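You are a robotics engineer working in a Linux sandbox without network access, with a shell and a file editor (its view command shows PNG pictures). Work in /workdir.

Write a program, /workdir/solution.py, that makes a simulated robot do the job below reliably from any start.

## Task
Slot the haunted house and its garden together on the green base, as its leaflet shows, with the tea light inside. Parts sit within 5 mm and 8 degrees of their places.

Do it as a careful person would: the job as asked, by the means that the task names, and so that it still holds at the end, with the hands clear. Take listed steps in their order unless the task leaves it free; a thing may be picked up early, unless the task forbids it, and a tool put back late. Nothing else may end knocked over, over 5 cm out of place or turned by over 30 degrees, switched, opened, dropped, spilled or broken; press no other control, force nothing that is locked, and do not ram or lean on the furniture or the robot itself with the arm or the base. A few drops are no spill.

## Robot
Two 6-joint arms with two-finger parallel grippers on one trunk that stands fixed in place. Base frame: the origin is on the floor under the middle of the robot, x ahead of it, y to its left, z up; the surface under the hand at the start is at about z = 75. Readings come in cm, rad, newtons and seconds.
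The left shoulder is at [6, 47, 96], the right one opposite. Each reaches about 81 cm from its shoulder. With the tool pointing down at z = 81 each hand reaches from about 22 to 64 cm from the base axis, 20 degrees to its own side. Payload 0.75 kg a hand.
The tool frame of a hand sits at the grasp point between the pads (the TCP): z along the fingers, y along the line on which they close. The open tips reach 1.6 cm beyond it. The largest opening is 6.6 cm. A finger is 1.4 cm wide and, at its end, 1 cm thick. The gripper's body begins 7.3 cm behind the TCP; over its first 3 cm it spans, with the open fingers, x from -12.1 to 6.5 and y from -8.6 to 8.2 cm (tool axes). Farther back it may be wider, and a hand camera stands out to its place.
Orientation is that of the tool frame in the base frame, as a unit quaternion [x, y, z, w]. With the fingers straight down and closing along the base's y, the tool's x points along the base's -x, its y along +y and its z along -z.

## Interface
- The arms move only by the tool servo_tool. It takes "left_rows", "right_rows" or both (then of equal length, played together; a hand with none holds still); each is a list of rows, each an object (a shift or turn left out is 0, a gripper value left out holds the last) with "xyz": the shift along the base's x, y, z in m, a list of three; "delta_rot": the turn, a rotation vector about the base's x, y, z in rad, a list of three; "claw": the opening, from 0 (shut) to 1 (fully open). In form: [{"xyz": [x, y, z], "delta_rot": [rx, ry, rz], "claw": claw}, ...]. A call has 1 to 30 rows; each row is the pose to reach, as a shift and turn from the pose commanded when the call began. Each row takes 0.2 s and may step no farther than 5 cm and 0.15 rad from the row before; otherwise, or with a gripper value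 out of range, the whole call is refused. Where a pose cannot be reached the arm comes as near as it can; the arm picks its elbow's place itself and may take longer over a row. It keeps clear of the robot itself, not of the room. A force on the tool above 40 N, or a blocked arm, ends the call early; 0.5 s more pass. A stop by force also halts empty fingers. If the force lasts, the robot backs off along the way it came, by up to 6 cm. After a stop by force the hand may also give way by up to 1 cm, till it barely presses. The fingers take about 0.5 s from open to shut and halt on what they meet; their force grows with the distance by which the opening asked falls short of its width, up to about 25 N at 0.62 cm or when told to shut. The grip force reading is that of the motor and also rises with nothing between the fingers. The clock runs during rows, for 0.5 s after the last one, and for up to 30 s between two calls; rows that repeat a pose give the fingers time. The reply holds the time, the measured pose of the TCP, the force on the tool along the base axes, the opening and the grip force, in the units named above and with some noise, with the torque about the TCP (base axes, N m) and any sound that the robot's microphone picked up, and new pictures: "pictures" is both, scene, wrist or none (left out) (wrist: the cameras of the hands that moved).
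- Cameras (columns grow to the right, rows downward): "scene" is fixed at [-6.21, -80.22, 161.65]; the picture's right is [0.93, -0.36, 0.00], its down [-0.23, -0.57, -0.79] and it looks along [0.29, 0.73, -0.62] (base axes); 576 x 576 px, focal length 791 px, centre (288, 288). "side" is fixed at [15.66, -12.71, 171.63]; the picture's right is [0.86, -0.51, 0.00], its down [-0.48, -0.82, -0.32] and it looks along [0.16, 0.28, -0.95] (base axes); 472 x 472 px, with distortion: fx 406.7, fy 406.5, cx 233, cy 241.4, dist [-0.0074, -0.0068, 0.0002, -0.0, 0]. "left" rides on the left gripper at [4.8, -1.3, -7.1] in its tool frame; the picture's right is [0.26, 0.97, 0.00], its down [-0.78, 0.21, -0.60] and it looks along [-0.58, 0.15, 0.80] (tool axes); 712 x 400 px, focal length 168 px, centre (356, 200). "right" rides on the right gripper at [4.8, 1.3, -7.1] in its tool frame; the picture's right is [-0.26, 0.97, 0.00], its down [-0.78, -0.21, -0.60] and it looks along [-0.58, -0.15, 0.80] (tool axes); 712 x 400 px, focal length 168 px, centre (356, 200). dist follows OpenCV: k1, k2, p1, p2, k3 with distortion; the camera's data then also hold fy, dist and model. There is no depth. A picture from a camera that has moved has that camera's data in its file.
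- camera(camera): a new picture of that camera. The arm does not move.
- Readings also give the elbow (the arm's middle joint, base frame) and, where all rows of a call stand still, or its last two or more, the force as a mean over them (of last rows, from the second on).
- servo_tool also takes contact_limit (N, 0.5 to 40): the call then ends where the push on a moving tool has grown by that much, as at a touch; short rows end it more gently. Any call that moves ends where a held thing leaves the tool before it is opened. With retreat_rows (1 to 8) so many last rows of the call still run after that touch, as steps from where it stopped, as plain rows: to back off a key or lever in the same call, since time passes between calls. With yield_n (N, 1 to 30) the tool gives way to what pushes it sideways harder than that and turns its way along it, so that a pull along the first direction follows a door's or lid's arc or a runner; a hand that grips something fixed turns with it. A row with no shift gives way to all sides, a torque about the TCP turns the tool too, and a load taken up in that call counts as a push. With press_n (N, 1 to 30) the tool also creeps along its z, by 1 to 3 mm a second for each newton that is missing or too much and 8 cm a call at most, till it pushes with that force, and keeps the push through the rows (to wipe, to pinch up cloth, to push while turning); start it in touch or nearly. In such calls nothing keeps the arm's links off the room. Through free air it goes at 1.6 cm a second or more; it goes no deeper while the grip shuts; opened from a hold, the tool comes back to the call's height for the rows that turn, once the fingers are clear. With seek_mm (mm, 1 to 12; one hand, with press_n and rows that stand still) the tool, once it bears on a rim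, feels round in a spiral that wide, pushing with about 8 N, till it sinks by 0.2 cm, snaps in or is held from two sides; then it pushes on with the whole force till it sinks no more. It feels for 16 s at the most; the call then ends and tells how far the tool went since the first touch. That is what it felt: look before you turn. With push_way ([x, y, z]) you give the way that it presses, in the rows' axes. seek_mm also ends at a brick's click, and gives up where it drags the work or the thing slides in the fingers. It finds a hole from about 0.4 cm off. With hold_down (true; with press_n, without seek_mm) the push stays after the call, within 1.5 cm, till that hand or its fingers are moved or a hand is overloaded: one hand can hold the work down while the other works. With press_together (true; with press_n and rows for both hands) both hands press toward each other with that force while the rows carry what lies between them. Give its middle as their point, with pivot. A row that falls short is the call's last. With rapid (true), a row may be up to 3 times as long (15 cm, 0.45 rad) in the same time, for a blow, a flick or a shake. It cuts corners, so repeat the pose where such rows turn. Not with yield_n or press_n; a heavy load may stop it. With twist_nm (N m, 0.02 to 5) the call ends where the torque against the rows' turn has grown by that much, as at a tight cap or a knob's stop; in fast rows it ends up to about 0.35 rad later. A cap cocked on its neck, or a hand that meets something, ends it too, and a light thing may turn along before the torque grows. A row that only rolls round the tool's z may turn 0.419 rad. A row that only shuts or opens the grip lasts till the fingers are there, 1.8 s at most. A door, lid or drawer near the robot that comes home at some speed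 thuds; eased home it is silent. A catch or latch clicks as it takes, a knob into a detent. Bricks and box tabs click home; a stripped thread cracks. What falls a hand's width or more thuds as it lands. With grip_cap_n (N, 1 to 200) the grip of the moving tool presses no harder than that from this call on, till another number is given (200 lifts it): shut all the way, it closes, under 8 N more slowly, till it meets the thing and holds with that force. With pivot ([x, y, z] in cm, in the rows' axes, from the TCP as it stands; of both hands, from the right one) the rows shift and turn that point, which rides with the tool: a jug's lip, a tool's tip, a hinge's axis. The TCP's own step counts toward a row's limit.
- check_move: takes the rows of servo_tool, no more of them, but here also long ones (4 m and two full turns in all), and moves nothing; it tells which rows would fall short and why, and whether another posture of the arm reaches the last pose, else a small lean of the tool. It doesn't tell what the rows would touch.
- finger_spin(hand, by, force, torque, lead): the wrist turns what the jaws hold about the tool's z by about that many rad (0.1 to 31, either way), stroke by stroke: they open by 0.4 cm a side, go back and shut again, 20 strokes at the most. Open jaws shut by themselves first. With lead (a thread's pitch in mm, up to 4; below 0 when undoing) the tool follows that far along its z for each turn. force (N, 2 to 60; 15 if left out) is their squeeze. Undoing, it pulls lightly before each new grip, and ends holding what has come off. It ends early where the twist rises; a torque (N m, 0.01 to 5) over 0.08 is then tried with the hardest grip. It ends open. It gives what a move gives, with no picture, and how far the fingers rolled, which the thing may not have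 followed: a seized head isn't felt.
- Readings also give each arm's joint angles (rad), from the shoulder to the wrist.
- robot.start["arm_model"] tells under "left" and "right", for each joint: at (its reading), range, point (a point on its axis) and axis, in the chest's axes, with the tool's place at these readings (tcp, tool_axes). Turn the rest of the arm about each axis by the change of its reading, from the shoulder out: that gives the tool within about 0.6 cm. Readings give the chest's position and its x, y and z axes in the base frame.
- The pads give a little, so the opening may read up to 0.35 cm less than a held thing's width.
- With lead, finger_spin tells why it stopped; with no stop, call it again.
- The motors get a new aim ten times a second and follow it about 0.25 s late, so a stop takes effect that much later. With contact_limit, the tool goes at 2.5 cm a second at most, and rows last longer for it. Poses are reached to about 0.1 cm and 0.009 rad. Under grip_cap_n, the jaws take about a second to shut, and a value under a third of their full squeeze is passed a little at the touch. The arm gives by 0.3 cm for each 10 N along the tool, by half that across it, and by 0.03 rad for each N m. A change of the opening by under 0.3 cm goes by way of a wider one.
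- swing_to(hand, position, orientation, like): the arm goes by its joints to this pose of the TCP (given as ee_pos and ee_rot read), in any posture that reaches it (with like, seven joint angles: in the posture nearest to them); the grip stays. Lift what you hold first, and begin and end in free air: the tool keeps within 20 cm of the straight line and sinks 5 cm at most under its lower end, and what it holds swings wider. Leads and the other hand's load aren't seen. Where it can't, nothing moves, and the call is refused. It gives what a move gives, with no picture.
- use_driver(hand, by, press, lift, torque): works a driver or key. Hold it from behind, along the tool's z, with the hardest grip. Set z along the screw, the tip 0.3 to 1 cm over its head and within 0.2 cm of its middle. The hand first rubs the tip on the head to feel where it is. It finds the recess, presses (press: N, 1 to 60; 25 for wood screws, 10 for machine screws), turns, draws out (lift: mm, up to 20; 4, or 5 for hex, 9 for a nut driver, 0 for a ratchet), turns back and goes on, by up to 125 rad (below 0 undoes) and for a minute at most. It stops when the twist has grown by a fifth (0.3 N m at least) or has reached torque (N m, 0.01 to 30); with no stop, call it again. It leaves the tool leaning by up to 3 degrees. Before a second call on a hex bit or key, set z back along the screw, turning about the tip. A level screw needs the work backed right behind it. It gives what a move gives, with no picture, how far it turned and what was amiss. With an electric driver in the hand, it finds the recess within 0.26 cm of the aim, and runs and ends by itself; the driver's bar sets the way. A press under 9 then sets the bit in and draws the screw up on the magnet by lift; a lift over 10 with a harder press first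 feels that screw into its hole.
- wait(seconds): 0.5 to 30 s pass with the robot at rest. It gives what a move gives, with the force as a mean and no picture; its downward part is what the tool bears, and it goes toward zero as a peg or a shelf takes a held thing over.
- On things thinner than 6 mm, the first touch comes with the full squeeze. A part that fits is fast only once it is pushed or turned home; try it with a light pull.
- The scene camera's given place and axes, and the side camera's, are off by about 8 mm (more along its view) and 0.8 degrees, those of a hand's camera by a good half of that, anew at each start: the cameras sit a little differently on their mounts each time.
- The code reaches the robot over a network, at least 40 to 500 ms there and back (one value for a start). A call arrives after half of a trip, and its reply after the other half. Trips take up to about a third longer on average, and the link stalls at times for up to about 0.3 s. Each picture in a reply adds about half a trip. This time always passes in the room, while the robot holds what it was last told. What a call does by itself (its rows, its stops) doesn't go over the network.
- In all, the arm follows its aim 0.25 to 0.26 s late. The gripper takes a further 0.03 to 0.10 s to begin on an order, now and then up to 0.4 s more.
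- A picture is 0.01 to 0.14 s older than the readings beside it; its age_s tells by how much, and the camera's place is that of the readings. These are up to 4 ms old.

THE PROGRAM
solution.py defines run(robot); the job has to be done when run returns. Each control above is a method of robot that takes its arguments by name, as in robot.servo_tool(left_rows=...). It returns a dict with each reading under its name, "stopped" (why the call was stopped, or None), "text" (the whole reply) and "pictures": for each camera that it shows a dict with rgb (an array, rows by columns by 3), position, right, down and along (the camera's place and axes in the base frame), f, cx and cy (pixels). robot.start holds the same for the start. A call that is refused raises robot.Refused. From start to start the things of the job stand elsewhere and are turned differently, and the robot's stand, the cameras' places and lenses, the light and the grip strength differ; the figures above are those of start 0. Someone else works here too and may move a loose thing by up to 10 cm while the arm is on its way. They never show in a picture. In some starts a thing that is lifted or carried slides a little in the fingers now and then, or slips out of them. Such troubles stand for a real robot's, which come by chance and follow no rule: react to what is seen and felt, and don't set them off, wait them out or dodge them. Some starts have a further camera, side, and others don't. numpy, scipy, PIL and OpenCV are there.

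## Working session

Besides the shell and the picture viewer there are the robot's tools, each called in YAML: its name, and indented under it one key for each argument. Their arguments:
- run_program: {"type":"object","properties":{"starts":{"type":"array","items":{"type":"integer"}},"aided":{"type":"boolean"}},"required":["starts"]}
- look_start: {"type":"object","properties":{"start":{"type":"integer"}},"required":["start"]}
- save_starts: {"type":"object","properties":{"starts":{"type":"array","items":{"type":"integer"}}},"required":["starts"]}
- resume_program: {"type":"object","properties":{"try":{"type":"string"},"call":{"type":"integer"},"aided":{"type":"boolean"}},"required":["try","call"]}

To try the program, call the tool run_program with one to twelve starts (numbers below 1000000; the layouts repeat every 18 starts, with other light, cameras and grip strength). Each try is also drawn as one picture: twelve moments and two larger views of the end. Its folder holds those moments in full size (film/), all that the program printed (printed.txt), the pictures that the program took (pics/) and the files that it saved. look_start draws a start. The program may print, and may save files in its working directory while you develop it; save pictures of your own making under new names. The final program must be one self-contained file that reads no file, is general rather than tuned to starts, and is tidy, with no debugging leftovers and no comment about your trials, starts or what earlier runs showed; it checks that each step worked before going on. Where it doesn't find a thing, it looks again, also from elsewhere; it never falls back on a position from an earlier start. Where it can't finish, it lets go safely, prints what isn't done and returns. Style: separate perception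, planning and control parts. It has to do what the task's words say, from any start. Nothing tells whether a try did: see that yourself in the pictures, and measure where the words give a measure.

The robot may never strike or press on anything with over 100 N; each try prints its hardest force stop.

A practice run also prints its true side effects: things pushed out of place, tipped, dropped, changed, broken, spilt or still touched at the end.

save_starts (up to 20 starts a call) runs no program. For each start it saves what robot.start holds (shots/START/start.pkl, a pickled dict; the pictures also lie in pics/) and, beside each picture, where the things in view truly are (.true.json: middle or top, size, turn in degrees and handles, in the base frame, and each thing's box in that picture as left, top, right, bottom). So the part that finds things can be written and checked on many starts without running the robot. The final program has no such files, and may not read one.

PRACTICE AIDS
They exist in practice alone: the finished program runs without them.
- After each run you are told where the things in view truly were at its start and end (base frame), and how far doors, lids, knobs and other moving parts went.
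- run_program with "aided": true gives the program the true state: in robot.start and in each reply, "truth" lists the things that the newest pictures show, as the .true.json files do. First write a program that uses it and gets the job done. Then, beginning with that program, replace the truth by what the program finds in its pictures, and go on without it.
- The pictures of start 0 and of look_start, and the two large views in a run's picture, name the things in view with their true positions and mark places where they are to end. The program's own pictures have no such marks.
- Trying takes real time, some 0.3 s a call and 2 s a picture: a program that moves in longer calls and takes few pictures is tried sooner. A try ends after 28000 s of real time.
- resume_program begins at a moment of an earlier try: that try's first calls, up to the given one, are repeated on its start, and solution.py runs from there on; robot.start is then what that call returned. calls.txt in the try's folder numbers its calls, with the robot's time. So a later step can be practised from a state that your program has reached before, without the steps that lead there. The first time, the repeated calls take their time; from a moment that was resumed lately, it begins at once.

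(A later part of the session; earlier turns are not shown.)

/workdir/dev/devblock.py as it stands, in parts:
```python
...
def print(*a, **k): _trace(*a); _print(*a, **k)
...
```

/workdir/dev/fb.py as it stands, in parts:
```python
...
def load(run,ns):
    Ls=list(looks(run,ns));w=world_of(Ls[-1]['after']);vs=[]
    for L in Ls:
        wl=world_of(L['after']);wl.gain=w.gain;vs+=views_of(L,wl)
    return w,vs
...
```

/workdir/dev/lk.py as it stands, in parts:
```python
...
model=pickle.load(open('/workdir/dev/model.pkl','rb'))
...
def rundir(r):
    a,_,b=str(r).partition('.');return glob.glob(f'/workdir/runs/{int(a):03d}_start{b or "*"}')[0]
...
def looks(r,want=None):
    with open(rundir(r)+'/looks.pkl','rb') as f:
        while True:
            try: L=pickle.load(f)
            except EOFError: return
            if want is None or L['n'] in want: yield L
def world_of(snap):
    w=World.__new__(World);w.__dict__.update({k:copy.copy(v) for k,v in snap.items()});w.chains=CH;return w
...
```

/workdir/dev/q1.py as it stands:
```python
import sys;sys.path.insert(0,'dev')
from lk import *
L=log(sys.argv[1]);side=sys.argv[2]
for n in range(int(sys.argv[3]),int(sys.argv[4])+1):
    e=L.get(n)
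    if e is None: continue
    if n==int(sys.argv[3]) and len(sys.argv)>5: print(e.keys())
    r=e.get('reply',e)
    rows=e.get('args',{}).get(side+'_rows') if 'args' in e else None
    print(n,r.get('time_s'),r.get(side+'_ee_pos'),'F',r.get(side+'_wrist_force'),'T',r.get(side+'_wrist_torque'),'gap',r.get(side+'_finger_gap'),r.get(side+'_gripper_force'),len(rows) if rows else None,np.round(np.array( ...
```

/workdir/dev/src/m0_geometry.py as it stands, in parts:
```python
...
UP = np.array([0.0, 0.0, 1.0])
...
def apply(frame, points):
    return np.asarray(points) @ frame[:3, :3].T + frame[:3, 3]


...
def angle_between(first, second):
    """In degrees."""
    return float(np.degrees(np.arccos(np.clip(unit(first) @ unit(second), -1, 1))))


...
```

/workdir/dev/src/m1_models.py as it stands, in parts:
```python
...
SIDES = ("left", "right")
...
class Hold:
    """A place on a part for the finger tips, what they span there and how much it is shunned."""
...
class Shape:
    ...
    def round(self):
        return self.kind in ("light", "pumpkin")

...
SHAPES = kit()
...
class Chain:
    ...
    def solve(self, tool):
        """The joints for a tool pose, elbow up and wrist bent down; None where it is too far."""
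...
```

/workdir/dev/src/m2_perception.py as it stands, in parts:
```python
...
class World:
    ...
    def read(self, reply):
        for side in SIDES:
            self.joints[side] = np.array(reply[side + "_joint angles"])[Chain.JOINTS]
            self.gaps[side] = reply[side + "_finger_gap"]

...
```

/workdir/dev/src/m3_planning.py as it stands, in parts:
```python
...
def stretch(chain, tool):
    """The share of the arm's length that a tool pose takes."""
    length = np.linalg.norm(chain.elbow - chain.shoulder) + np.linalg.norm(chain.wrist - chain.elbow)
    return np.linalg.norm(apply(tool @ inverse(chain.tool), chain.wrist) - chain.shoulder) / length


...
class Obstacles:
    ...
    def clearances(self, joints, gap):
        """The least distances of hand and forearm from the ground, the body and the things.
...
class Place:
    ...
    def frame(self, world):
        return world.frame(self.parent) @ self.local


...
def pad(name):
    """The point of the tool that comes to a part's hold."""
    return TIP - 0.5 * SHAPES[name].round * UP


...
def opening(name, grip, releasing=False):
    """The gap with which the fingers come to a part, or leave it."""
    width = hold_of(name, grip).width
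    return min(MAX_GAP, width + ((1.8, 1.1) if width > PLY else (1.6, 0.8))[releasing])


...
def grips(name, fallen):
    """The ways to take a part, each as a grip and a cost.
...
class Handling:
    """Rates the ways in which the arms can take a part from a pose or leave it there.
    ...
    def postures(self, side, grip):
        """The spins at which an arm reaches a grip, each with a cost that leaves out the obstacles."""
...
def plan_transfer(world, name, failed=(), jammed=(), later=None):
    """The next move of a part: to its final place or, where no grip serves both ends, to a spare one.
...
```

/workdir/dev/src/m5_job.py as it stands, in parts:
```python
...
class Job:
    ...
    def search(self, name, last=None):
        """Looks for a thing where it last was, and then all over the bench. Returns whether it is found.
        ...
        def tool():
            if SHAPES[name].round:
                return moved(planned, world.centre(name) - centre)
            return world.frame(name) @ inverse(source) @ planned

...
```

View /workdir/dev/a.png

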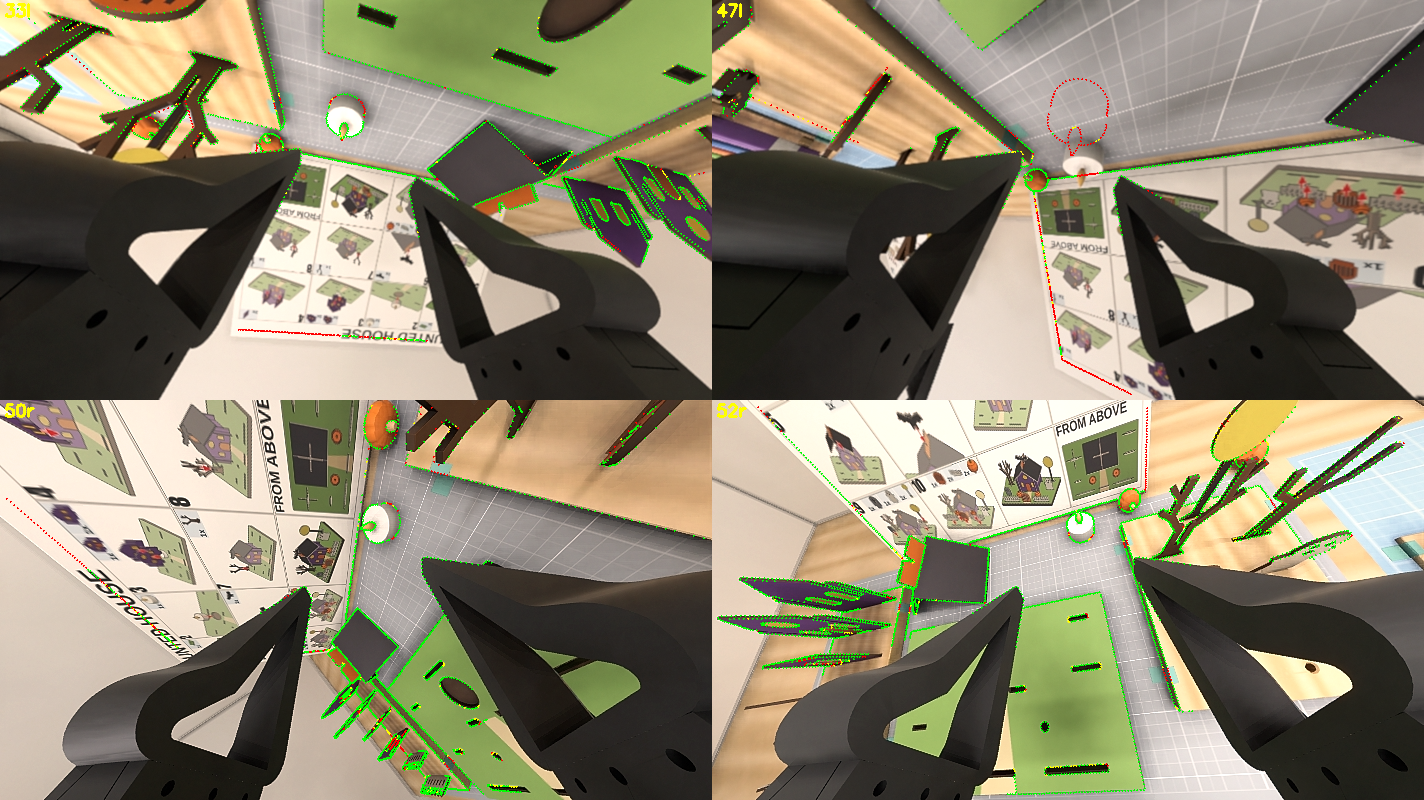

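```bash
cd /workdir && cat > dev/s3.py <<'EOF'
import sys;sys.path.insert(0,'dev')
from lk import *
L=next(looks('39.95',[52]));w=world_of(L['after'])
name='tea light'
print(w.frame(name)[:3,3], {s:w.chains[s].shoulder for s in SIDES})
H=Handling(w,name,w.frame(name),True)
for side in SIDES:
    ch=w.chains[side]
    print(side,'len',np.linalg.norm(ch.elbow-ch.shoulder),np.linalg.norm(ch.wrist-ch.elbow),np.linalg.norm(ch.tool[:3,3]-ch.wrist))
    for grip,cost in grips(name,False):
        tools=H.spun@grip
        st=[stretch(ch,t) for t in tools];i=int(np.argmin(st));t=tools[i]
        lean=angle_between(t[:3,2],-UP)
        if lean<30: continue
        j=ch.solve(t)
        cl=H.obstacles[side].clearances(j,opening(name,grip)) if j is not None else None
        print(side,apply(grip,pad(name)).round(2),'lean %.0f'%lean,'x up %.2f'%t[2,0],'st %.3f'%st[i],None if j is None else j.round(2),len(H.postures(side,grip)),cl)
EOF
python3 dev/s3.py; grep -n "tea light" runs/039_start95/printed.txt | head -3; python3 - <<'EOF'
import pickle
e=pickle.load(open('/workdir/dev/model.pkl','rb'));print(e['left']['range'])
EOF
```

```text
[62.57 -0.7  75.02] {'left': array([ 6., 47., 96.]), 'right': array([  6., -47.,  96.])}
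left len 30.581425735240018 29.99560801184067 19.973089395484113
left [0.  0.  1.3] lean 63 x up -0.89 st 0.930 [ 0.66  1.18  0.95  2.11  0.15 -2.18] 0 [-0.56 12.88  1.87]
left [0.  0.  1.3] lean 54 x up -0.81 st 0.952 [ 0.67  1.19  0.82  0.53  0.23 -0.6 ] 0 [ 0.63 12.82  1.93]
left [0.  0.  1.3] lean 45 x up -0.71 st 0.984 [ 0.67  1.27  0.56  0.19  0.54 -0.26] 0 [ 0.62 11.63  1.95]
left [0.  0.  1.3] lean 36 x up -0.59 st 1.023 None 0 None
left [0.  0.  1.3] lean 36 x up 0.59 st 1.014 None 0 None
left [0.  0.  1.3] lean 45 x up 0.71 st 0.976 [0.67 1.24 0.63 0.21 0.49 2.86] 0 [-0.7  12.46  0.5 ]
left [0.  0.  1.3] lean 54 x up 0.81 st 0.947 [0.67 1.18 0.85 0.61 0.2  2.46] 0 [-2.51 12.95  0.49]
left [0.  0.  1.3] lean 63 x up 0.89 st 0.927 [0.66 1.18 0.97 2.22 0.17 0.84] 0 [-4.95 12.74  0.49]
left [0.  0.  1.6] lean 63 x up -0.89 st 0.929 [ 0.66  1.17  0.95  2.09  0.15 -2.17] 0 [-0.4  13.11  2.04]
left [0.  0.  1.6] lean 54 x up -0.81 st 0.952 [ 0.67  1.18  0.82  0.52  0.23 -0.59] 0 [ 0.93 13.04  2.09]
left [0.  0.  1.6] lean 45 x up -0.71 st 0.983 [ 0.67  1.27  0.56  0.19  0.54 -0.26] 0 [ 0.92 11.85  1.77]
left [0.  0.  1.6] lean 36 x up -0.59 st 1.023 None 0 None
left [0.  0.  1.6] lean 36 x up 0.59 st 1.014 None 0 None
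left [0.  0.  1.6] lean 45 x up 0.71 st 0.976 [0.67 1.24 0.64 0.21 0.5  2.86] 0 [-0.64 12.45  0.5 ]
left [0.  0.  1.6] lean 54 x up 0.81 st 0.946 [0.67 1.18 0.86 0.6  0.21 2.47] 0 [-2.21 13.17  0.49]
left [0.  0.  1.6] lean 63 x up 0.89 st 0.926 [0.66 1.17 0.97 2.21 0.16 0.86] 0 [-4.65 12.97  0.49]
left [0.   0.   2.65] lean 63 x up -0.89 st 0.927 [ 0.66  1.14  0.97  2.03  0.15 -2.1 ] 0 [ 0.65 13.33  3.12]
left [0.   0.   2.65] lean 54 x up -0.81 st 0.950 [ 0.67  1.16  0.83  0.5   0.24 -0.57] 0 [ 1.09 13.8   3.09]
left [0.   0.   2.65] lean 45 x up -0.71 st 0.982 [ 0.67  1.24  0.57  0.18  0.55 -0.25] 0 [ 1.97 12.57  2.16]
left [0.   0.   2.65] lean 36 x up -0.59 st 1.023 None 0 None
left [0.   0.   2.65] lean 36 x up 0.59 st 1.014 None 0 None
left [0.   0.   2.65] lean 45 x up 0.71 st 0.975 [0.67 1.21 0.65 0.2  0.51 2.87] 0 [-0.07 12.53  0.84]
left [0.   0.   2.65] lean 54 x up 0.81 st 0.944 [0.67 1.15 0.87 0.57 0.22 2.5 ] 0 [-1.16 13.75  0.5 ]
left [0.   0.   2.65] lean 63 x up 0.89 st 0.923 [0.66 1.15 0.99 2.16 0.16 0.91] 0 [-3.6  13.24  0.49]
right len 30.586931850056487 29.998764974578535 19.975950540587547
right [0.  0.  1.3] lean 63 x up -0.89 st 0.914 [ 0.66  1.14  1.03  2.52  0.15 -2.57] 0 [-0.75 13.06 -1.73]
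right [0.  0.  1.3] lean 54 x up -0.81 st 0.936 [ 0.66  1.14  0.91  0.5   0.16 -0.55] 0 [-0.39 13.62 -2.45]
right [0.  0.  1.3] lean 45 x up -0.71 st 0.968 [ 0.67  1.2   0.7   0.15  0.46 -0.2 ] 0 [ 0.62 12.78 -2.61]
right [0.  0.  1.3] lean 36 x up -0.59 st 1.008 None 0 None
right [0.  0.  1.3] lean 36 x up 0.59 st 0.999 [0.67 1.37 0.3  0.07 0.85 3.02] 0 [ 0.63  9.04 -2.32]
right [0.  0.  1.3] lean 45 x up 0.71 st 0.960 [0.67 1.18 0.76 0.16 0.42 2.92] 0 [-0.69 13.23 -2.69]
right [0.  0.  1.3] lean 54 x up 0.81 st 0.931 [0.66 1.14 0.95 0.6  0.14 2.49] 0 [-2.51 13.47 -2.75]
right [0.  0.  1.3] lean 63 x up 0.89 st 0.911 [0.66 1.14 1.05 2.59 0.17 0.5 ] 0 [-4.96 12.98 -2.73]
right [0.  0.  1.6] lean 63 x up -0.89 st 0.913 [ 0.66  1.13  1.03  2.51  0.15 -2.56] 0 [-0.45 13.03 -1.73]
right [0.  0.  1.6] lean 54 x up -0.81 st 0.936 [ 0.66  1.14  0.92  0.49  0.17 -0.54] 0 [-0.09 13.6  -2.44]
right [0.  0.  1.6] lean 45 x up -0.71 st 0.968 [ 0.67  1.19  0.71  0.15  0.46 -0.2 ] 0 [ 0.92 12.99 -2.39]
right [0.  0.  1.6] lean 36 x up -0.59 st 1.008 None 0 None
right [0.  0.  1.6] lean 36 x up 0.59 st 0.999 [0.67 1.36 0.3  0.07 0.85 3.02] 0 [ 0.93  9.32 -2.21]
right [0.  0.  1.6] lean 45 x up 0.71 st 0.960 [0.67 1.18 0.76 0.16 0.42 2.93] 0 [-0.63 13.44 -2.74]
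right [0.  0.  1.6] lean 54 x up 0.81 st 0.930 [0.66 1.13 0.95 0.58 0.14 2.5 ] 0 [-2.21 13.45 -2.73]
right [0.  0.  1.6] lean 63 x up 0.89 st 0.910 [0.66 1.14 1.05 2.58 0.17 0.51] 0 [-4.66 12.96 -2.72]
right [0.   0.   2.65] lean 63 x up -0.89 st 0.911 [ 0.66  1.11  1.05  2.46  0.14 -2.51] 1 [-0.63 13.28 -1.53]
right [0.   0.   2.65] lean 54 x up -0.81 st 0.934 [ 0.66  1.11  0.93  0.45  0.18 -0.51] 0 [ 0.96 13.66 -1.82]
right [0.   0.   2.65] lean 45 x up -0.71 st 0.967 [ 0.67  1.17  0.71  0.14  0.48 -0.2 ] 0 [ 1.97 13.7  -1.65]
right [0.   0.   2.65] lean 36 x up -0.59 st 1.007 None 0 None
right [0.   0.   2.65] lean 36 x up 0.59 st 0.998 [0.67 1.34 0.32 0.07 0.86 3.02] 0 [ 1.96 10.13 -2.24]
right [0.   0.   2.65] lean 45 x up 0.71 st 0.959 [0.67 1.15 0.77 0.16 0.44 2.93] 0 [-0.08 14.15 -2.69]
right [0.   0.   2.65] lean 54 x up 0.81 st 0.928 [0.66 1.11 0.96 0.54 0.15 2.55] 1 [-1.16 13.67 -2.72]
right [0.   0.   2.65] lean 63 x up 0.89 st 0.907 [0.66 1.11 1.07 2.54 0.16 0.54] 1 [-3.61 13.08 -2.75]
1:tea light: it lies otherwise than it did
2:tea light: no grip was found for it
3:tea light: no grip was found for it
[[-3.05433, 3.05433], [-1.81514, 1.22173], [0.0, 0.0], [0.03491, 3.10669], [-3.05433, 3.05433], [-1.8326, 2.19911], [-3.05433, 3.05433]]
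```

```bash
cd /workdir && sed -n 421,460p runs/039_start91/trace.txt | cut -c1-230; python3 dev/q1.py 39.91 right 574 600 | cut -c1-200
```

```text
[574 1308s] ===== moon 
[574 1308s] take moon right lean 27 pinch [0.  0.  8.6] at [ 58.89 -13.2   76.48] tilt 0 -> base True
[576 1314s]    look r: base (242, 0.82) F (131, 0.85)  in base [ 18.54 -22.68   0.04] [0.02 0.09 7.17] 
[577 1317s]     settle 1 calls -> 0.4 [-0.11 -0.1  -0.07] [-0.3  -0.15 -0.25]
[578 1320s]     line True asked [ 0.11  0.06 -3.  ] got [-0.14  0.04 -3.47] force [2.7, 2.6, 0.3] gap 1.91
[580 1322s]     settle 2 calls -> 0.9 [-0.03 -0.1   0.08] [ 0.42 -0.12 -0.27]
[581 1323s]   grip -> 0.38 gap 0.45 force 0.1
[583 1326s]   grip -> 0.00 gap 0.27 force 24.5
[585 1328s]     line True asked [0.  0.  1.6] got [-0.11 -0.12  0.12] force [-0.6, 1.7, -17.7] gap 0.33
[586 1329s]     line True asked [ 0.11 -0.28  1.48] got [ 0.   -0.07  0.08] force [13.7, 7.3, -7.2] gap 0.3
[587 1330s]     line True asked [0.1  0.59 1.4 ] got [ 0.21 -0.03  0.07] force [-10.8, -4.6, -10.0] gap 0.22
[588 1332s]     line True asked [-0.1  -0.17  1.33] got [-0.18  0.1   0.04] force [17.0, 9.8, -8.6] gap 0.28
[589 1333s]     line True asked [0.07 0.52 1.29] got [ 0.1 -0.  -0.1] force [-10.5, -4.9, -9.1] gap 0.29
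[590 1335s]     line True asked [-0.02 -0.27  1.39] got [-0.19  0.07  0.04] force [16.5, 9.1, -7.7] gap 0.29
[591 1337s]     line True asked [ 0.16  0.06 -0.26] got [ 0.18  0.03 -0.01] force [5.1, 0.1, 8.8] gap 0.27
[593 1339s]   grip -> 1.90 gap 1.86 force 0.1
moon: it sticks
[594 1341s] search ('moon', array([ 58.9 , -13.21,  81.54]))
[596 1344s]    look r: base (211, 0.84) 
[598 1352s]    look r: base (193, 0.81) 
[598 1352s]    find moon 2 True garden rack [ 58.61 -13.32  76.48] [ 0.11  1.55 -1.68] tilt 2 5.7s
[598 1352s] take moon right lean 27 pinch [0.  0.  8.6] at [ 58.61 -13.32  76.48] tilt 2 -> base True
[602 1372s]    look r: base (302, 0.78) F (41, 0.91)  in base [ 18.28 -22.82   0.01] [0.07 1.63 4.64] 
[603 1374s]     settle 1 calls -> 0.6 [ 0.22  0.1  -0.09] [-0.31  0.27 -0.02]
[604 1376s]     line True asked [ 0.1   0.15 -2.94] got [ 0.02  0.14 -2.79] force [0.3, 0.0, 1.5] gap 1.94
[604 1376s]     settle 0 calls -> 0.9 [-0.06  0.08  0.14] [ 0.07  0.05 -0.05]
[605 1378s]   grip -> 0.38 gap 0.34 force 0.9
[607 1380s]   grip -> 0.00 gap 0.25 force 24.8
[609 1383s]     line True asked [0.  0.  1.6] got [-0.19 -0.05  0.01] force [-3.8, 0.3, -9.7] gap 0.32
[610 1384s]     line True asked [0.2  0.45 1.59] got [ 0.09 -0.03  0.07] force [-5.5, -3.5, -6.8] gap 0.23
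[611 1386s]     line True asked [ 0.08 -0.32  1.52] got [-0.03 -0.13  0.03] force [11.0, 7.1, -4.3] gap 0.29
[612 1387s]     line True asked [ 0.12 -0.19  1.9 ] got [ 0.   -0.13  0.02] force [11.4, 7.2, -14.8] gap 0.24
[613 1388s]     line True asked [0.14 0.73 1.88] got [0.16 0.11 0.12] force [-7.9, -4.0, -9.5] gap 0.25
[614 1390s]     line True asked [-0.05 -0.18  1.76] got [-0.12 -0.05 -0.1 ] force [18.9, 9.9, -11.8] gap 0.27
[615 1392s]     line True asked [ 0.08  0.27 -0.15] got [0.12 0.19 0.03] force [3.2, -2.6, 10.8] gap 0.22
[617 1394s]   grip -> 1.90 gap 1.95 force 0.0
moon: it sticks
[618 1397s] search ('moon', array([ 58.76, -13.33,  81.5 ]))
[620 1400s]    look r: base (270, 0.77) 
[622 1407s]    look r: base (0, 0.0) 
574 1307.5 [43.17, -1.07, 86.44] F [1.6, 2.4, -2.1] T [0.08, -0.02, 0.04] gap 1.14 0.0 1 [0 0 0] 
575 1312.8 [57.5, -15.47, 92.69] F [-0.1, 0.8, -1.6] T [-0.04, -0.04, -0.1] gap 1.91 0.1 8 [ 14.04 -14.73   6.28] 
576 1313.8 [57.58, -15.47, 92.8] F [-1.1, -0.1, -2.1] T [-0.02, -0.04, -0.04] gap 1.91 0.1 1 [0 0 0] 
577 1317.0 [58.57, -14.7, 89.83] F [-9.9, -4.4, -1.1] T [0.06, -0.04, -0.02] gap 1.91 0.0 5 [ 0.85  1.05 -4.56] 
578 1319.6 [58.35, -14.6, 86.25] F [2.7, 2.6, 0.3] T [-0.07, 0.0, -0.03] gap 1.91 0.1 7 [ 0.09 -0.41 -3.34] 
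579 1320.7 [58.83, -14.58, 86.95] F [-1.5, -1.2, 0.8] T [-0.03, 0.06, 0.02] gap 1.91 0.0 1 [0.55 0.08 0.77] 
580 1321.7 [58.51, -14.67, 86.92] F [-8.1, -3.1, -1.1] T [0.01, -0.05, 0.02] gap 1.91 0.0 1 [-0.28 -0.09 -0.03] 
581 1323.1 [58.51, -14.69, 86.93] F [-5.2, -1.3, 1.2] T [-0.03, -0.01, 0.02] gap 0.45 0.1 2 [0 0 0] 
582 1324.2 [58.62, -14.66, 86.98] F [-5.5, -3.4, -1.3] T [0.07, -0.05, -0.01] gap 0.45 0.1 1 [-0.1   0.23  0.5 ] 
583 1325.6 [58.63, -14.72, 87.01] F [-1.0, -1.3, 0.1] T [-0.03, 0.12, -0.22] gap 0.27 24.5 2 [0 0 0] 
584 1326.6 [58.64, -14.75, 87.0] F [7.1, 2.1, 1.2] T [-0.17, 0.26, -0.16] gap 0.27 25.2 1 [ 0.07 -0.04  0.  ] 
585 1328.3 [58.52, -14.88, 87.21] F [-0.6, 1.7, -17.7] T [0.09, -0.4, -0.2] gap 0.33 25.2 4 [0.15 0.01 2.57] 
586 1329.3 [58.53, -15.0, 87.21] F [13.7, 7.3, -7.2] T [-0.07, -0.05, -0.22] gap 0.3 25.8 1 [-0.03 -0.6  -0.35] 
587 1330.5 [58.68, -15.01, 87.23] F [-10.8, -4.6, -10.0] T [0.06, -0.11, -0.24] gap 0.22 24.5 2 [-0.3   1.17 -1.25] 
588 1332.0 [58.52, -15.0, 87.21] F [17.0, 9.8, -8.6] T [0.0, -0.28, -0.36] gap 0.28 24.8 3 [ 0.3  -1.17  1.25] 
589 1333.2 [58.71, -14.86, 87.32] F [-10.5, -4.9, -9.1] T [0.09, -0.13, -0.16] gap 0.29 24.8 2 [-0.3   1.17 -1.25] 
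590 1334.7 [58.51, -14.88, 87.24] F [16.5, 9.1, -7.7] T [0.0, -0.2, -0.32] gap 0.29 24.6 3 [ 0.3  -1.17  1.25] 
591 1336.6 [58.68, -14.88, 87.34] F [5.1, 0.1, 8.8] T [-0.24, 0.28, -0.18] gap 0.27 25.0 5 [-0.49  0.79 -3.18] 
592 1337.6 [58.68, -14.85, 87.34] F [3.0, 1.4, 1.3] T [0.01, 0.08, -0.15] gap 0.27 24.6 1 [ 0.38 -0.23  1.22] 
593 1339.0 [58.69, -14.84, 87.35] F [2.8, 0.4, -0.2] T [-0.04, 0.05, -0.01] gap 1.86 0.1 2 [0 0 0] 
594 1341.2 [57.66, -15.37, 92.27] F [9.5, 3.3, -0.2] T [0.06, -0.03, 0.04] gap 1.86 0.1 6 [-1.07 -0.94  5.54] 
595 1343.4 [59.93, -23.23, 95.51] F [10.0, 2.3, 0.8] T [-0.08, 0.05, -0.04] gap 6.61 0.1 4 [ 1.96 -7.75  3.17] 
596 1344.4 [59.88, -23.23, 95.49] F [10.4, 2.9, 1.5] T [-0.06, 0.05, -0.01] gap 6.61 0.2 1 [0 0 0] 
597 1350.5 [51.61, -13.31, 96.21] F [6.3, 4.6, 0.2] T [0.01, 0.07, -0.11] gap 6.61 0.0 17 [-8.4  10.17  0.36] 
598 1351.5 [51.61, -13.32, 96.22] F [6.2, 5.2, 0.3] T [-0.03, 0.1, -0.09] gap 6.61 0.1 1 [0 0 0] 
599 1364.3 [54.51, -14.46, 93.02] F [-7.9, -5.2, -1.8] T [-0.02, -0.06, 0.07] gap 1.94 0.1 21 [ 3.4  -1.39 -4.09] 
600 1369.4 [57.84, -15.9, 92.34] F [-0.3, 0.5, 1.3] T [-0.04, 0.0, 0.05] gap 1.94 0.0 21 [ 3.26 -1.53 -0.8 ] 
```

```bash
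cd /workdir && grep -hE "take (moon|forked tree)" runs/039_start*/trace.txt | cut -c1-160; cat dev/x36.py; cat dev/xlib.py; tail -5 dev/results.txt | cut -c1-250
```

```text
[282 577s] take forked tree left lean 18 pinch [0.   1.75 6.3 ] at [44.19 -4.57 76.44] tilt 0 -> base True
[460 911s] take moon right lean 27 pinch [0.  0.  8.6] at [48.41 -8.82 76.48] tilt 0 -> base True
[291 566s] take forked tree left lean 36 pinch [0.  0.  3.4] at [44.36 -9.41 76.51] tilt 0 -> base True
[477 916s] take moon right lean 9 pinch [0.  0.  8.6] at [ 48.61 -13.6   76.55] tilt 0 -> base True
[356 683s] take forked tree right lean 9 pinch [0.   1.75 6.3 ] at [54.18 -9.93 76.41] tilt 0 -> base False
[387 742s] take forked tree left lean 9 pinch [0.  0.  3.4] at [36.54  0.73 76.3 ] tilt 0 -> base True
[652 1215s] take moon right lean 27 pinch [0.  0.  8.6] at [ 58.49 -14.09  76.41] tilt 0 -> base True
[310 596s] take forked tree left lean 45 pinch [0.   1.75 6.3 ] at [ 49.14 -10.05  76.46] tilt 0 -> base True
[526 978s] take moon right lean 18 pinch [0.  0.  8.6] at [ 53.33 -14.3   76.48] tilt 0 -> base True
[307 598s] take forked tree left lean 27 pinch [0.   1.75 6.3 ] at [44.44 -9.17 76.45] tilt 0 -> base True
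[512 968s] take moon right lean 0 pinch [0.  0.  8.6] at [ 48.75 -13.29  76.49] tilt 0 -> base True
[319 768s] take forked tree right lean 18 pinch [0.   1.75 6.3 ] at [54.57 -9.09 76.44] tilt 0 -> base False
[351 839s] take forked tree left lean 9 pinch [0.  0.  3.4] at [34.49  4.43 76.33] tilt 1 -> base True
[574 1308s] take moon right lean 27 pinch [0.  0.  8.6] at [ 58.89 -13.2   76.48] tilt 0 -> base True
[598 1352s] take moon right lean 27 pinch [0.  0.  8.6] at [ 58.61 -13.32  76.48] tilt 2 -> base True
[622 1407s] take moon right lean 27 pinch [0.  0.  8.6] at [ 58.67 -13.41  76.4 ] tilt 2 -> base True
[644 1456s] take moon right lean 45 pinch [0.  0.  8.6] at [ 58.66 -13.27  76.44] tilt 2 -> base True
[669 1507s] take moon right lean 27 pinch [0.  0.  8.6] at [ 58.59 -13.31  76.58] tilt 2 -> base True
[694 1564s] take moon right lean 45 pinch [0.  0.  8.6] at [ 58.66 -13.39  76.44] tilt 2 -> base True
[719 1615s] take moon right lean 45 pinch [0.  0.  8.6] at [ 58.75 -13.44  76.3 ] tilt 2 -> base True
[745 1667s] take moon right lean 27 pinch [0.  0.  8.6] at [ 58.67 -13.32  76.47] tilt 1 -> base True
[321 666s] take forked tree right lean 9 pinch [ 0.   -1.75  6.3 ] at [49.82 -9.63 76.47] tilt 0 -> base False
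[361 740s] take forked tree left lean 9 pinch [0.  0.  3.4] at [31.75  2.84 76.46] tilt 0 -> base True
[545 1121s] take moon right lean 27 pinch [0.  0.  8.6] at [ 54.07 -13.8   76.5 ] tilt 0 -> base True
[297 679s] take forked tree left lean 18 pinch [0.   1.75 6.3 ] at [44.24 -4.64 76.53] tilt 0 -> base True
[507 1104s] take moon right lean 18 pinch [0.  0.  8.6] at [48.4  -8.85 76.61] tilt 0 -> base True
[310 641s] take forked tree left lean 27 pinch [0.   1.75 6.3 ] at [48.78 -4.8  76.48] tilt 0 -> base True
[504 1004s] take moon right lean 27 pinch [0.  0.  8.6] at [52.98 -9.01 76.54] tilt 0 -> base True
[76 308s] take forked tree right lean 18 pinch [0.   1.75 6.3 ] at [54.95 -9.82 76.45] tilt 0 -> base False
[111 370s] take forked tree left lean 0 pinch [0.  0.  3.4] at [35.86  4.29 76.32] tilt 0 -> base True
[360 784s] take moon right lean 36 pinch [0.  0.  8.6] at [ 59.23 -14.03  76.47] tilt 0 -> base True
[289 591s] take forked tree left lean 9 pinch [0.   1.75 6.3 ] at [39.15 -4.98 76.42] tilt 0 -> base True
[440 862s] take moon right lean 18 pinch [0.  0.  8.6] at [43.36 -9.26 76.47] tilt 0 -> base True
[320 607s] take forked tree left lean 45 pinch [0.   1.75 6.3 ] at [49.43 -9.87 76.44] tilt 0 -> base True
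[508 945s] take moon right lean 27 pinch [0.  0.  8.6] at [ 53.67 -14.06  76.44] tilt 0 -> base True
q = open('/workdir/dev/queue.txt').read().split(); open('/workdir/dev/queue.txt', 'w').write(' '.join(q[1:]))
rng = np.random.default_rng(len(q) + int(time.time()))
exec(open('/workdir/dev/xlib.py').read())
def out(line): say(line); _print(line, file=open('/workdir/dev/results.txt', 'a'))
at = [None]
def cycle(name, y, z, mode, n, bias=0.08, br=-0.8):
    if at[0] != (name, y, z):
        if at[0]: job.withdraw(at[1])
        at[:] = (name, y, z), *reach(name, y, z)
    _, side, T = at; t0 = T0.setdefault(name, truth(name, side)); mvs = []; gs = []
    for k in range(n):
        arms.line(side, T @ pose(*TIP) @ from_twist(rng.standard_normal(6) * spread((0.1, 0.05, 0.05), (0.5, 0.5, 0.7)) + [0, bias, 0, np.radians(br), 0, 0]) @ pose(*-TIP))
        a = world.frame(side)
        if mode == 'full': arms._call(**rows(side, 0, 0))
        elif mode[0] == 's':
            arms._call(**rows(side, float(mode[1:]), float(mode[1:]))); gs.append((world.gaps[side], arms.reply[side + '_gripper_force']))
            arms.relax(side); arms._call(**rows(side, 0, 0))
        else: arms._call(grip_cap_n=float(mode), **rows(side, 0, 0)); gs.append(arms.reply[side + '_gripper_force'])
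        mvs.append(to_twist(inverse(a) @ world.frame(side))[1])
        last = k % 2 == 1 or k == n - 1
        arms._call(grip_cap_n=200, **rows(side, 1.9, 1.9), **(dict(pictures='scene') if last else {}))
        t = known(name) - t0
        bad = last and (abs(t[3]) > 1.5 or abs(t[0]) > 0.25 or abs(t[2]) > 0.3)
        if bad: break
    out(f"XX {name[:4]} z {z} {mode}: {k + 1} grips, {'STUCK' if bad else 'fine'} {t} bias {bias} {br} mv {np.array(mvs[-6:])} mean {np.mean(mvs):.2f}")
    return bad
for item in q[0].split(';'):
    name, y, z, mode, n, *more = item.split(',')
    if cycle({'m': 'moon', 'f': 'forked tree'}[name], float(y), float(z), mode, int(n), *map(float, more)): break
job.withdraw(at[1])
class Halt(Exception): pass
def reach(name, y=None, z=None):
    if z is not None:
        SHAPES[name].pinches = (Hold(y, z),); grips.cache_clear()
    tr = plan_transfer(world, name)
    last = {}
    g0, s0 = arms.grip, arms.settle
    def g(side, gap):
        if gap == 0: raise Halt
        return g0(side, gap)
    def s(side, tool, *a, **k): last['T'] = tool; return s0(side, tool, *a, **k)
    arms.grip, arms.settle = g, s
    try: job.take(name, tr)
    except Halt: pass
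    finally: del arms.grip, arms.settle
    say('XX at', name, tr.side, f"cost {tr.cost:.1f}", y, z, 'tool y', last['T'][:3, 1], 'z', last['T'][:3, 2])
    return tr.side, last['T']
def known(name): return np.array([[*t['centre'], t['yaw'], t.get('tilt', 0)] for t in _S['truth'] if name in t['name']][0])
def truth(name, side):
    arms._call(pictures='scene', **{side + '_rows': [{'xyz': [0, 0, 0]}]})
    return known(name)
def force(side): return np.array(arms.reply[side + '_wrist_force'])
def rows(side, *gaps): return {side + '_rows': [{'xyz': [0, 0, 0], 'claw': g / 6.6} for g in gaps]}
def trial(name, side, T, t0, mode='full', bias=0.0, scale=1.0, biasr=0.0):
    off = rng.standard_normal(6) * spread((0.1, 0.1, 0.05), (1, 0.7, 1.0)) * scale + [0, bias, 0, np.radians(biasr), 0, 0]
    aim = T @ pose(*TIP) @ from_twist(off) @ pose(*-TIP)
    arms.line(side, aim, 0.5)
    m = arms.miss(side, T, AT_TIPS); a = world.frame(side)
    if mode == 'full': arms.grip(side, 0)
    else:
        arms._call(grip_cap_n=mode, **rows(side, 0, 0)); g1 = arms.reply[side + '_gripper_force']
    d = to_twist(inverse(a) @ world.frame(side)); gp = world.gaps[side]; g = arms.reply[side + '_gripper_force']
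    arms.relax(side); b = world.frame(side)
    arms.line(side, moved(b, 0.7 * UP), 0.4, pressing=True); pull = arms.push(side); rise = world.frame(side)[2, 3] - b[2, 3]
    t1 = truth(name, side) - t0 if pull < -5.3 or rise < 0.15 else None
    stuck = t1 is not None and t1[2] < 0.15 and (abs(t1[3]) > 1.5 or abs(t1[0]) > 0.25)
    say(f"XX {name[:4]} {mode} dy {-m[1]:.2f} r {-np.degrees(m[3]):.1f} y {-np.degrees(m[5]):.1f} mv {d[1]:.2f} {gp} {g} pull {pull} rise {rise:.2f} {'STUCK' if stuck else ''} {'' if t1 is None else t1}")
    arms.line(side, moved(b, -0.6 * UP), 0.4, pressing=True); arms.relax(side)
    arms._call(grip_cap_n=200, **rows(side, 1.9, 1.9))
    if stuck:
        t2 = truth(name, side) - t0; say('XX    after', t2)
        return abs(t2[3]) > 1.5 or abs(t2[0]) > 0.25
    return gp < 0.1
def series(name, n, y=None, z=None, **k):
    side, T = reach(name, y, z); t0 = T0.setdefault(name, truth(name, side))
    bad = any(trial(name, side, T, t0, **k) for _ in range(n))
    say('XX end', bad, truth(name, side) - t0)
    job.withdraw(side)
    return bad
T0 = {}
XX fork z 6.3 s0.38: 70 grips, fine [ 0.  -0.1  0.   0.   0. ] bias 0.0 1.0 mv [ 0.2   0.22  0.41  0.4   0.07 -0.06] mean 0.20
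XX fork z 6.3 full: 2 grips, STUCK [-0.2 -0.1  0.  -2.   1. ] bias 0.0 1.0 mv [-0.09 -0.18] mean -0.13
```

```bash
cd /workdir && cat > dev/s4.py <<'EOF'
import sys,re;sys.path.insert(0,'dev')
from lk import *
def before(r,name):
    t=open(rundir(r)+'/trace.txt').read()
    m=re.search(r'\[(\d+) \d+s\] ===== '+name,t)
    if not m: return None
    n=int(m[1]);last=None
    for L in looks(r):
        if L['n']>n: break
        last=L
    return world_of(last['after'])
def opt(w,name,y,z):
    SHAPES[name].pinches=tuple(Hold(a,z) for a in {y,-y});grips.cache_clear()
    tr=plan_transfer(w,name)
    if tr is None: return f'{z}: None'
    T=tr.source@tr.grip
    return f"{z}: {tr.cost:5.1f} {tr.side[0]} {angle_between(T[:3,2],-UP):2.0f} {'' if tr.place.final else 'relay'}".ljust(22)
name=sys.argv[1];opts=eval(sys.argv[2])
for r in sys.argv[3:]:
    w=before(r,name)
    if w is None: continue
    print(r,w.frame(name)[:2,3].round(0),w.frame('base')[:2,3].round(0),*[opt(w,name,*o) for o in opts],flush=True)
EOF
(python3 dev/s4.py moon "[(0,2.2),(0,3),(0,3.5),(0,4.5),(0,8.6)]" 39.85 39.87 39.88 39.89 39.90 39.91 39.92 39.93 39.94 39.96 39.97 > dev/o1.txt 2>&1 &
python3 dev/s4.py "forked tree" "[(0,2.6),(0,3.4),(0,4.2),(1.0,5.2),(1.75,6.3)]" 39.85 39.87 39.88 39.89 39.90 39.91 39.92 39.93 39.94 39.96 39.97 > dev/o2.txt 2>&1; wait); cat dev/o1.txt dev/o2.txt
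```

```text
39.85 [48. -9.] [32. 19.] 2.2:   2.5 r 27        3:   2.6 r 27          3.5:   2.6 r 27        4.5:   2.6 r 27        8.6:   2.8 r 27       
39.87 [ 49. -14.] [32. 14.] 2.2:   0.8 r  9        3:   0.8 r  9          3.5:   0.4 r  9        4.5:   0.5 r  9        8.6:   0.9 r  9       
39.88 [ 58. -14.] [44.  9.] 2.2:   2.8 r 27        3:   2.9 r 27          3.5:   2.9 r 27        4.5:   2.9 r 27        8.6:   3.5 r 27       
39.89 [ 53. -14.] [39. 11.] 2.2:   1.2 r 18        3:   1.2 r 18          3.5:   1.2 r 18        4.5:   1.3 r 18        8.6:   1.5 r 18       
39.90 [ 49. -13.] [33.  9.] 2.2:   0.6 r  0        3:   0.6 r  0          3.5:   0.4 r  9        4.5:   0.4 r  9        8.6:   0.2 r  0       
39.91 [ 59. -13.] [43. 11.] 2.2:   3.3 r 27        3:   3.3 r 27          3.5:   3.3 r 27        4.5:   3.3 r 27        8.6:   3.8 r 27       
39.92 [ 54. -14.] [38. 11.] 2.2:   2.3 r 18        3:   2.3 r 18          3.5:   2.3 r 18        4.5:   2.5 r 18        8.6:   2.6 r 27       
39.93 [48. -9.] [33. 17.] 2.2:   1.6 r 18        3:   1.6 r 18          3.5:   1.6 r 18        4.5:   1.7 r 18        8.6:   2.4 r 18       
39.94 [53. -9.] [37. 14.] 2.2:   2.5 r 27        3:   2.5 r 27          3.5:   2.5 r 27        4.5:   2.5 r 27        8.6:   2.7 r 27       
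39.96 [43. -9.] [28. 16.] 2.2:   0.9 r  9        3:   0.9 r  9          3.5:   0.7 r  9        4.5:   0.8 r  9        8.6:   1.1 r 18       
39.97 [ 54. -14.] [38. 11.] 2.2:   1.8 r 18        3:   1.9 r 18          3.5:   1.9 r 18        4.5:   2.0 r 18        8.6:   2.6 r 27       
39.85 [44. -5.] [32. 19.] 2.6:   2.8 l 27        3.4:   2.7 l 27        4.2:   2.7 l 27        5.2:   2.2 l 18        6.3:   1.9 l 18       
39.87 [44. -9.] [32. 14.] 2.6:   5.4 l 36        3.4:   5.2 l 36        4.2:   5.1 l 36        5.2:   4.7 l 36        6.3:   4.1 l 27       
39.88 [ 54. -10.] [44.  9.] 2.6: None 3.4:  24.1 r  9 relay  4.2:  21.8 r 18 relay  5.2:  13.0 r  9 relay  6.3:  10.2 r  9 relay 
39.89 [ 49. -10.] [39. 11.] 2.6:  20.3 r  9 relay  3.4:  14.6 r  9 relay  4.2:  11.9 r  9 relay  5.2:   8.6 r  0 relay  6.3:   9.8 l 45       
39.90 [44. -9.] [33.  9.] 2.6:   6.3 l 36        3.4:   5.0 l 36        4.2:   5.0 l 36        5.2:   4.6 l 36        6.3:   4.3 l 27       
39.91 [55. -9.] [43. 11.] 2.6: None 3.4:  27.4 r  9 relay  4.2:  22.6 r 18 relay  5.2:  14.2 r  9 relay  6.3:  10.5 r 18 relay 
39.92 [ 50. -10.] [38. 11.] 2.6:  22.0 r  0 relay  3.4:  21.2 r  0 relay  4.2:  17.3 r  0 relay  5.2:   9.3 r  0 relay  6.3:  10.4 l 45       
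39.93 [44. -5.] [33. 16.] 2.6:   2.8 l 27        3.4:   2.8 l 27        4.2:   2.7 l 27        5.2:   2.2 l 18        6.3:   1.9 l 18       
39.94 [49. -5.] [37. 14.] 2.6:   5.3 l 36        3.4:   5.1 l 36        4.2:   5.0 l 36        5.2:   4.7 l 36        6.3:   4.3 l 27       
39.96 [39. -5.] [28. 16.] 2.6:   2.9 l 27        3.4:   1.9 l 18        4.2:   1.6 l 18        5.2:   1.3 l 18        6.3:   0.9 l  9       
39.97 [ 49. -10.] [38. 11.] 2.6:  21.2 r  9 relay  3.4:  16.0 r  9 relay  4.2:  12.7 r  9 relay  5.2:   8.5 r  0 relay  6.3:  10.3 l 45       
```

```bash
cd /workdir && cut -c1-150 dev/results.txt; grep -l "it sticks" runs/*/printed.txt | while read f; do echo $f $(grep "it sticks" $f | sort | uniq -c | tr '\n' ' '); done
```

```text
XX fork z 6.3 s0.38: 70 grips, fine [ 0.  -0.1  0.   0.   0. ] bias 0.0 1.0 mv [ 0.2   0.22  0.41  0.4   0.07 -0.06] mean 0.20
XX fork z 6.3 full: 2 grips, STUCK [-0.2 -0.1  0.  -2.   1. ] bias 0.0 1.0 mv [-0.09 -0.18] mean -0.13
runs/026_start75/printed.txt 1 moon: it sticks
runs/026_start77/printed.txt 2 forked tree: it sticks
runs/039_start91/printed.txt 8 moon: it sticks
```

```bash
cd /workdir && for f in runs/015_* runs/016_* runs/025_* runs/026_* runs/039_*; do echo $(basename $f) $(grep -E "^[a-z ]+: |^Not done" $f/printed.txt | sort | uniq -c | sort -rn | cut -c6-70 | head -4 | tr '\n' '|'); done
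```

```text
015_start39 1 second side wall: it was not found| 1 second side wall: it does not show in its place| 1 rear wall: it was not found| 1 rear wall: it does not show in its place|
015_start40
015_start41 1 ghost: it does not go in|
015_start44 1 first pumpkin: it was not found| 1 Not done: first pumpkin|
015_start45 1 rear wall: it was not found| 1 rear wall: it does not show in its place| 1 Not done: rear wall|
015_start46 2 tea light: the fingers did not get round it| 1 second side wall: it was not found| 1 second side wall: it does not show in its place| 1 rear wall: it was not found|
015_start47
015_start49
015_start50
015_start53 1 tea light: it is not where it was|
015_start55
015_start60
016_start36 1 tea light: the fingers did not get round it| 1 forked tree: the fingers met something| 1 first side wall: the other arm could not make way|
016_start38
016_start43
016_start48
016_start51
016_start52 5 moon: it is not in the fingers| 2 tea light: no grip was found for it| 2 moon: the arm did not get through| 1 moon: no way was found to put it down|
016_start54
016_start56 1 tea light: the fingers did not get round it| 1 tea light: it lies otherwise than it did| 1 roof: the arm did not get through| 1 roof: it was not found|
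016_start62
016_start63
016_start68 4 tea light: the fingers did not get round it| 4 tea light: no grip was found for it| 1 forked tree: it is not where it was| 1 Not done: tea light, door wall, rear wall, first side wall, se|
016_start78
025_start57 3 second pumpkin: no way was found to put it down| 2 tea light: it lies otherwise than it did| 2 second pumpkin: it has turned in the fingers| 2 ghost: the place is out of reach|
025_start58
025_start59 8 tall tree: no grip was found for it| 7 first pumpkin: no grip was found for it| 7 bat: it does not go in| 1 roof: it is not in the fingers|
025_start61 7 forked tree: the arm did not get through| 1 Not done: forked tree, tall tree|
025_start64 1 bat: it has turned in the fingers| 1 bat: it does not show in its place|
025_start65
025_start66
025_start67
025_start69
025_start70 5 first side wall: the place is out of reach| 2 tea light: no grip was found for it|
025_start71 8 ghost: no grip was found for it| 7 tall tree: the arm did not get through| 6 first fence: no way was found to put it down| 2 first fence: its place has moved|
025_start86
026_start72
026_start73
026_start74
026_start75 3 moon: the arm did not get through| 1 second pumpkin: the arms keep meeting things, so it is left| 1 second fence: the arms keep meeting things, so it is left| 1 moon: the arms keep meeting things, so it is left|
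026_start76
026_start77 3 forked tree: the arm did not get through| 2 forked tree: it sticks| 1 second pumpkin: the arms keep meeting things, so it is left| 1 second fence: the arms keep meeting things, so it is left|
026_start79
026_start80
026_start81 3 forked tree: the arm did not get through| 2 forked tree: it is not in the fingers| 1 second pumpkin: the arms keep meeting things, so it is left| 1 second fence: the arms keep meeting things, so it is left|
026_start82
026_start83 1 roof: the arm did not get through|
026_start84 1 roof: the arm did not get through| 1 roof: it is not where it was|
039_start85
039_start87
039_start88
039_start89
039_start90
039_start91 8 moon: it sticks| 1 Not done: moon|
039_start92
039_start93
039_start94
039_start95 7 tea light: no grip was found for it| 1 tea light: it lies otherwise than it did| 1 first pumpkin: the fingers did not get round it| 1 first pumpkin: it does not go in|
039_start96 3 gate: no way was found to put it down|
039_start97
```

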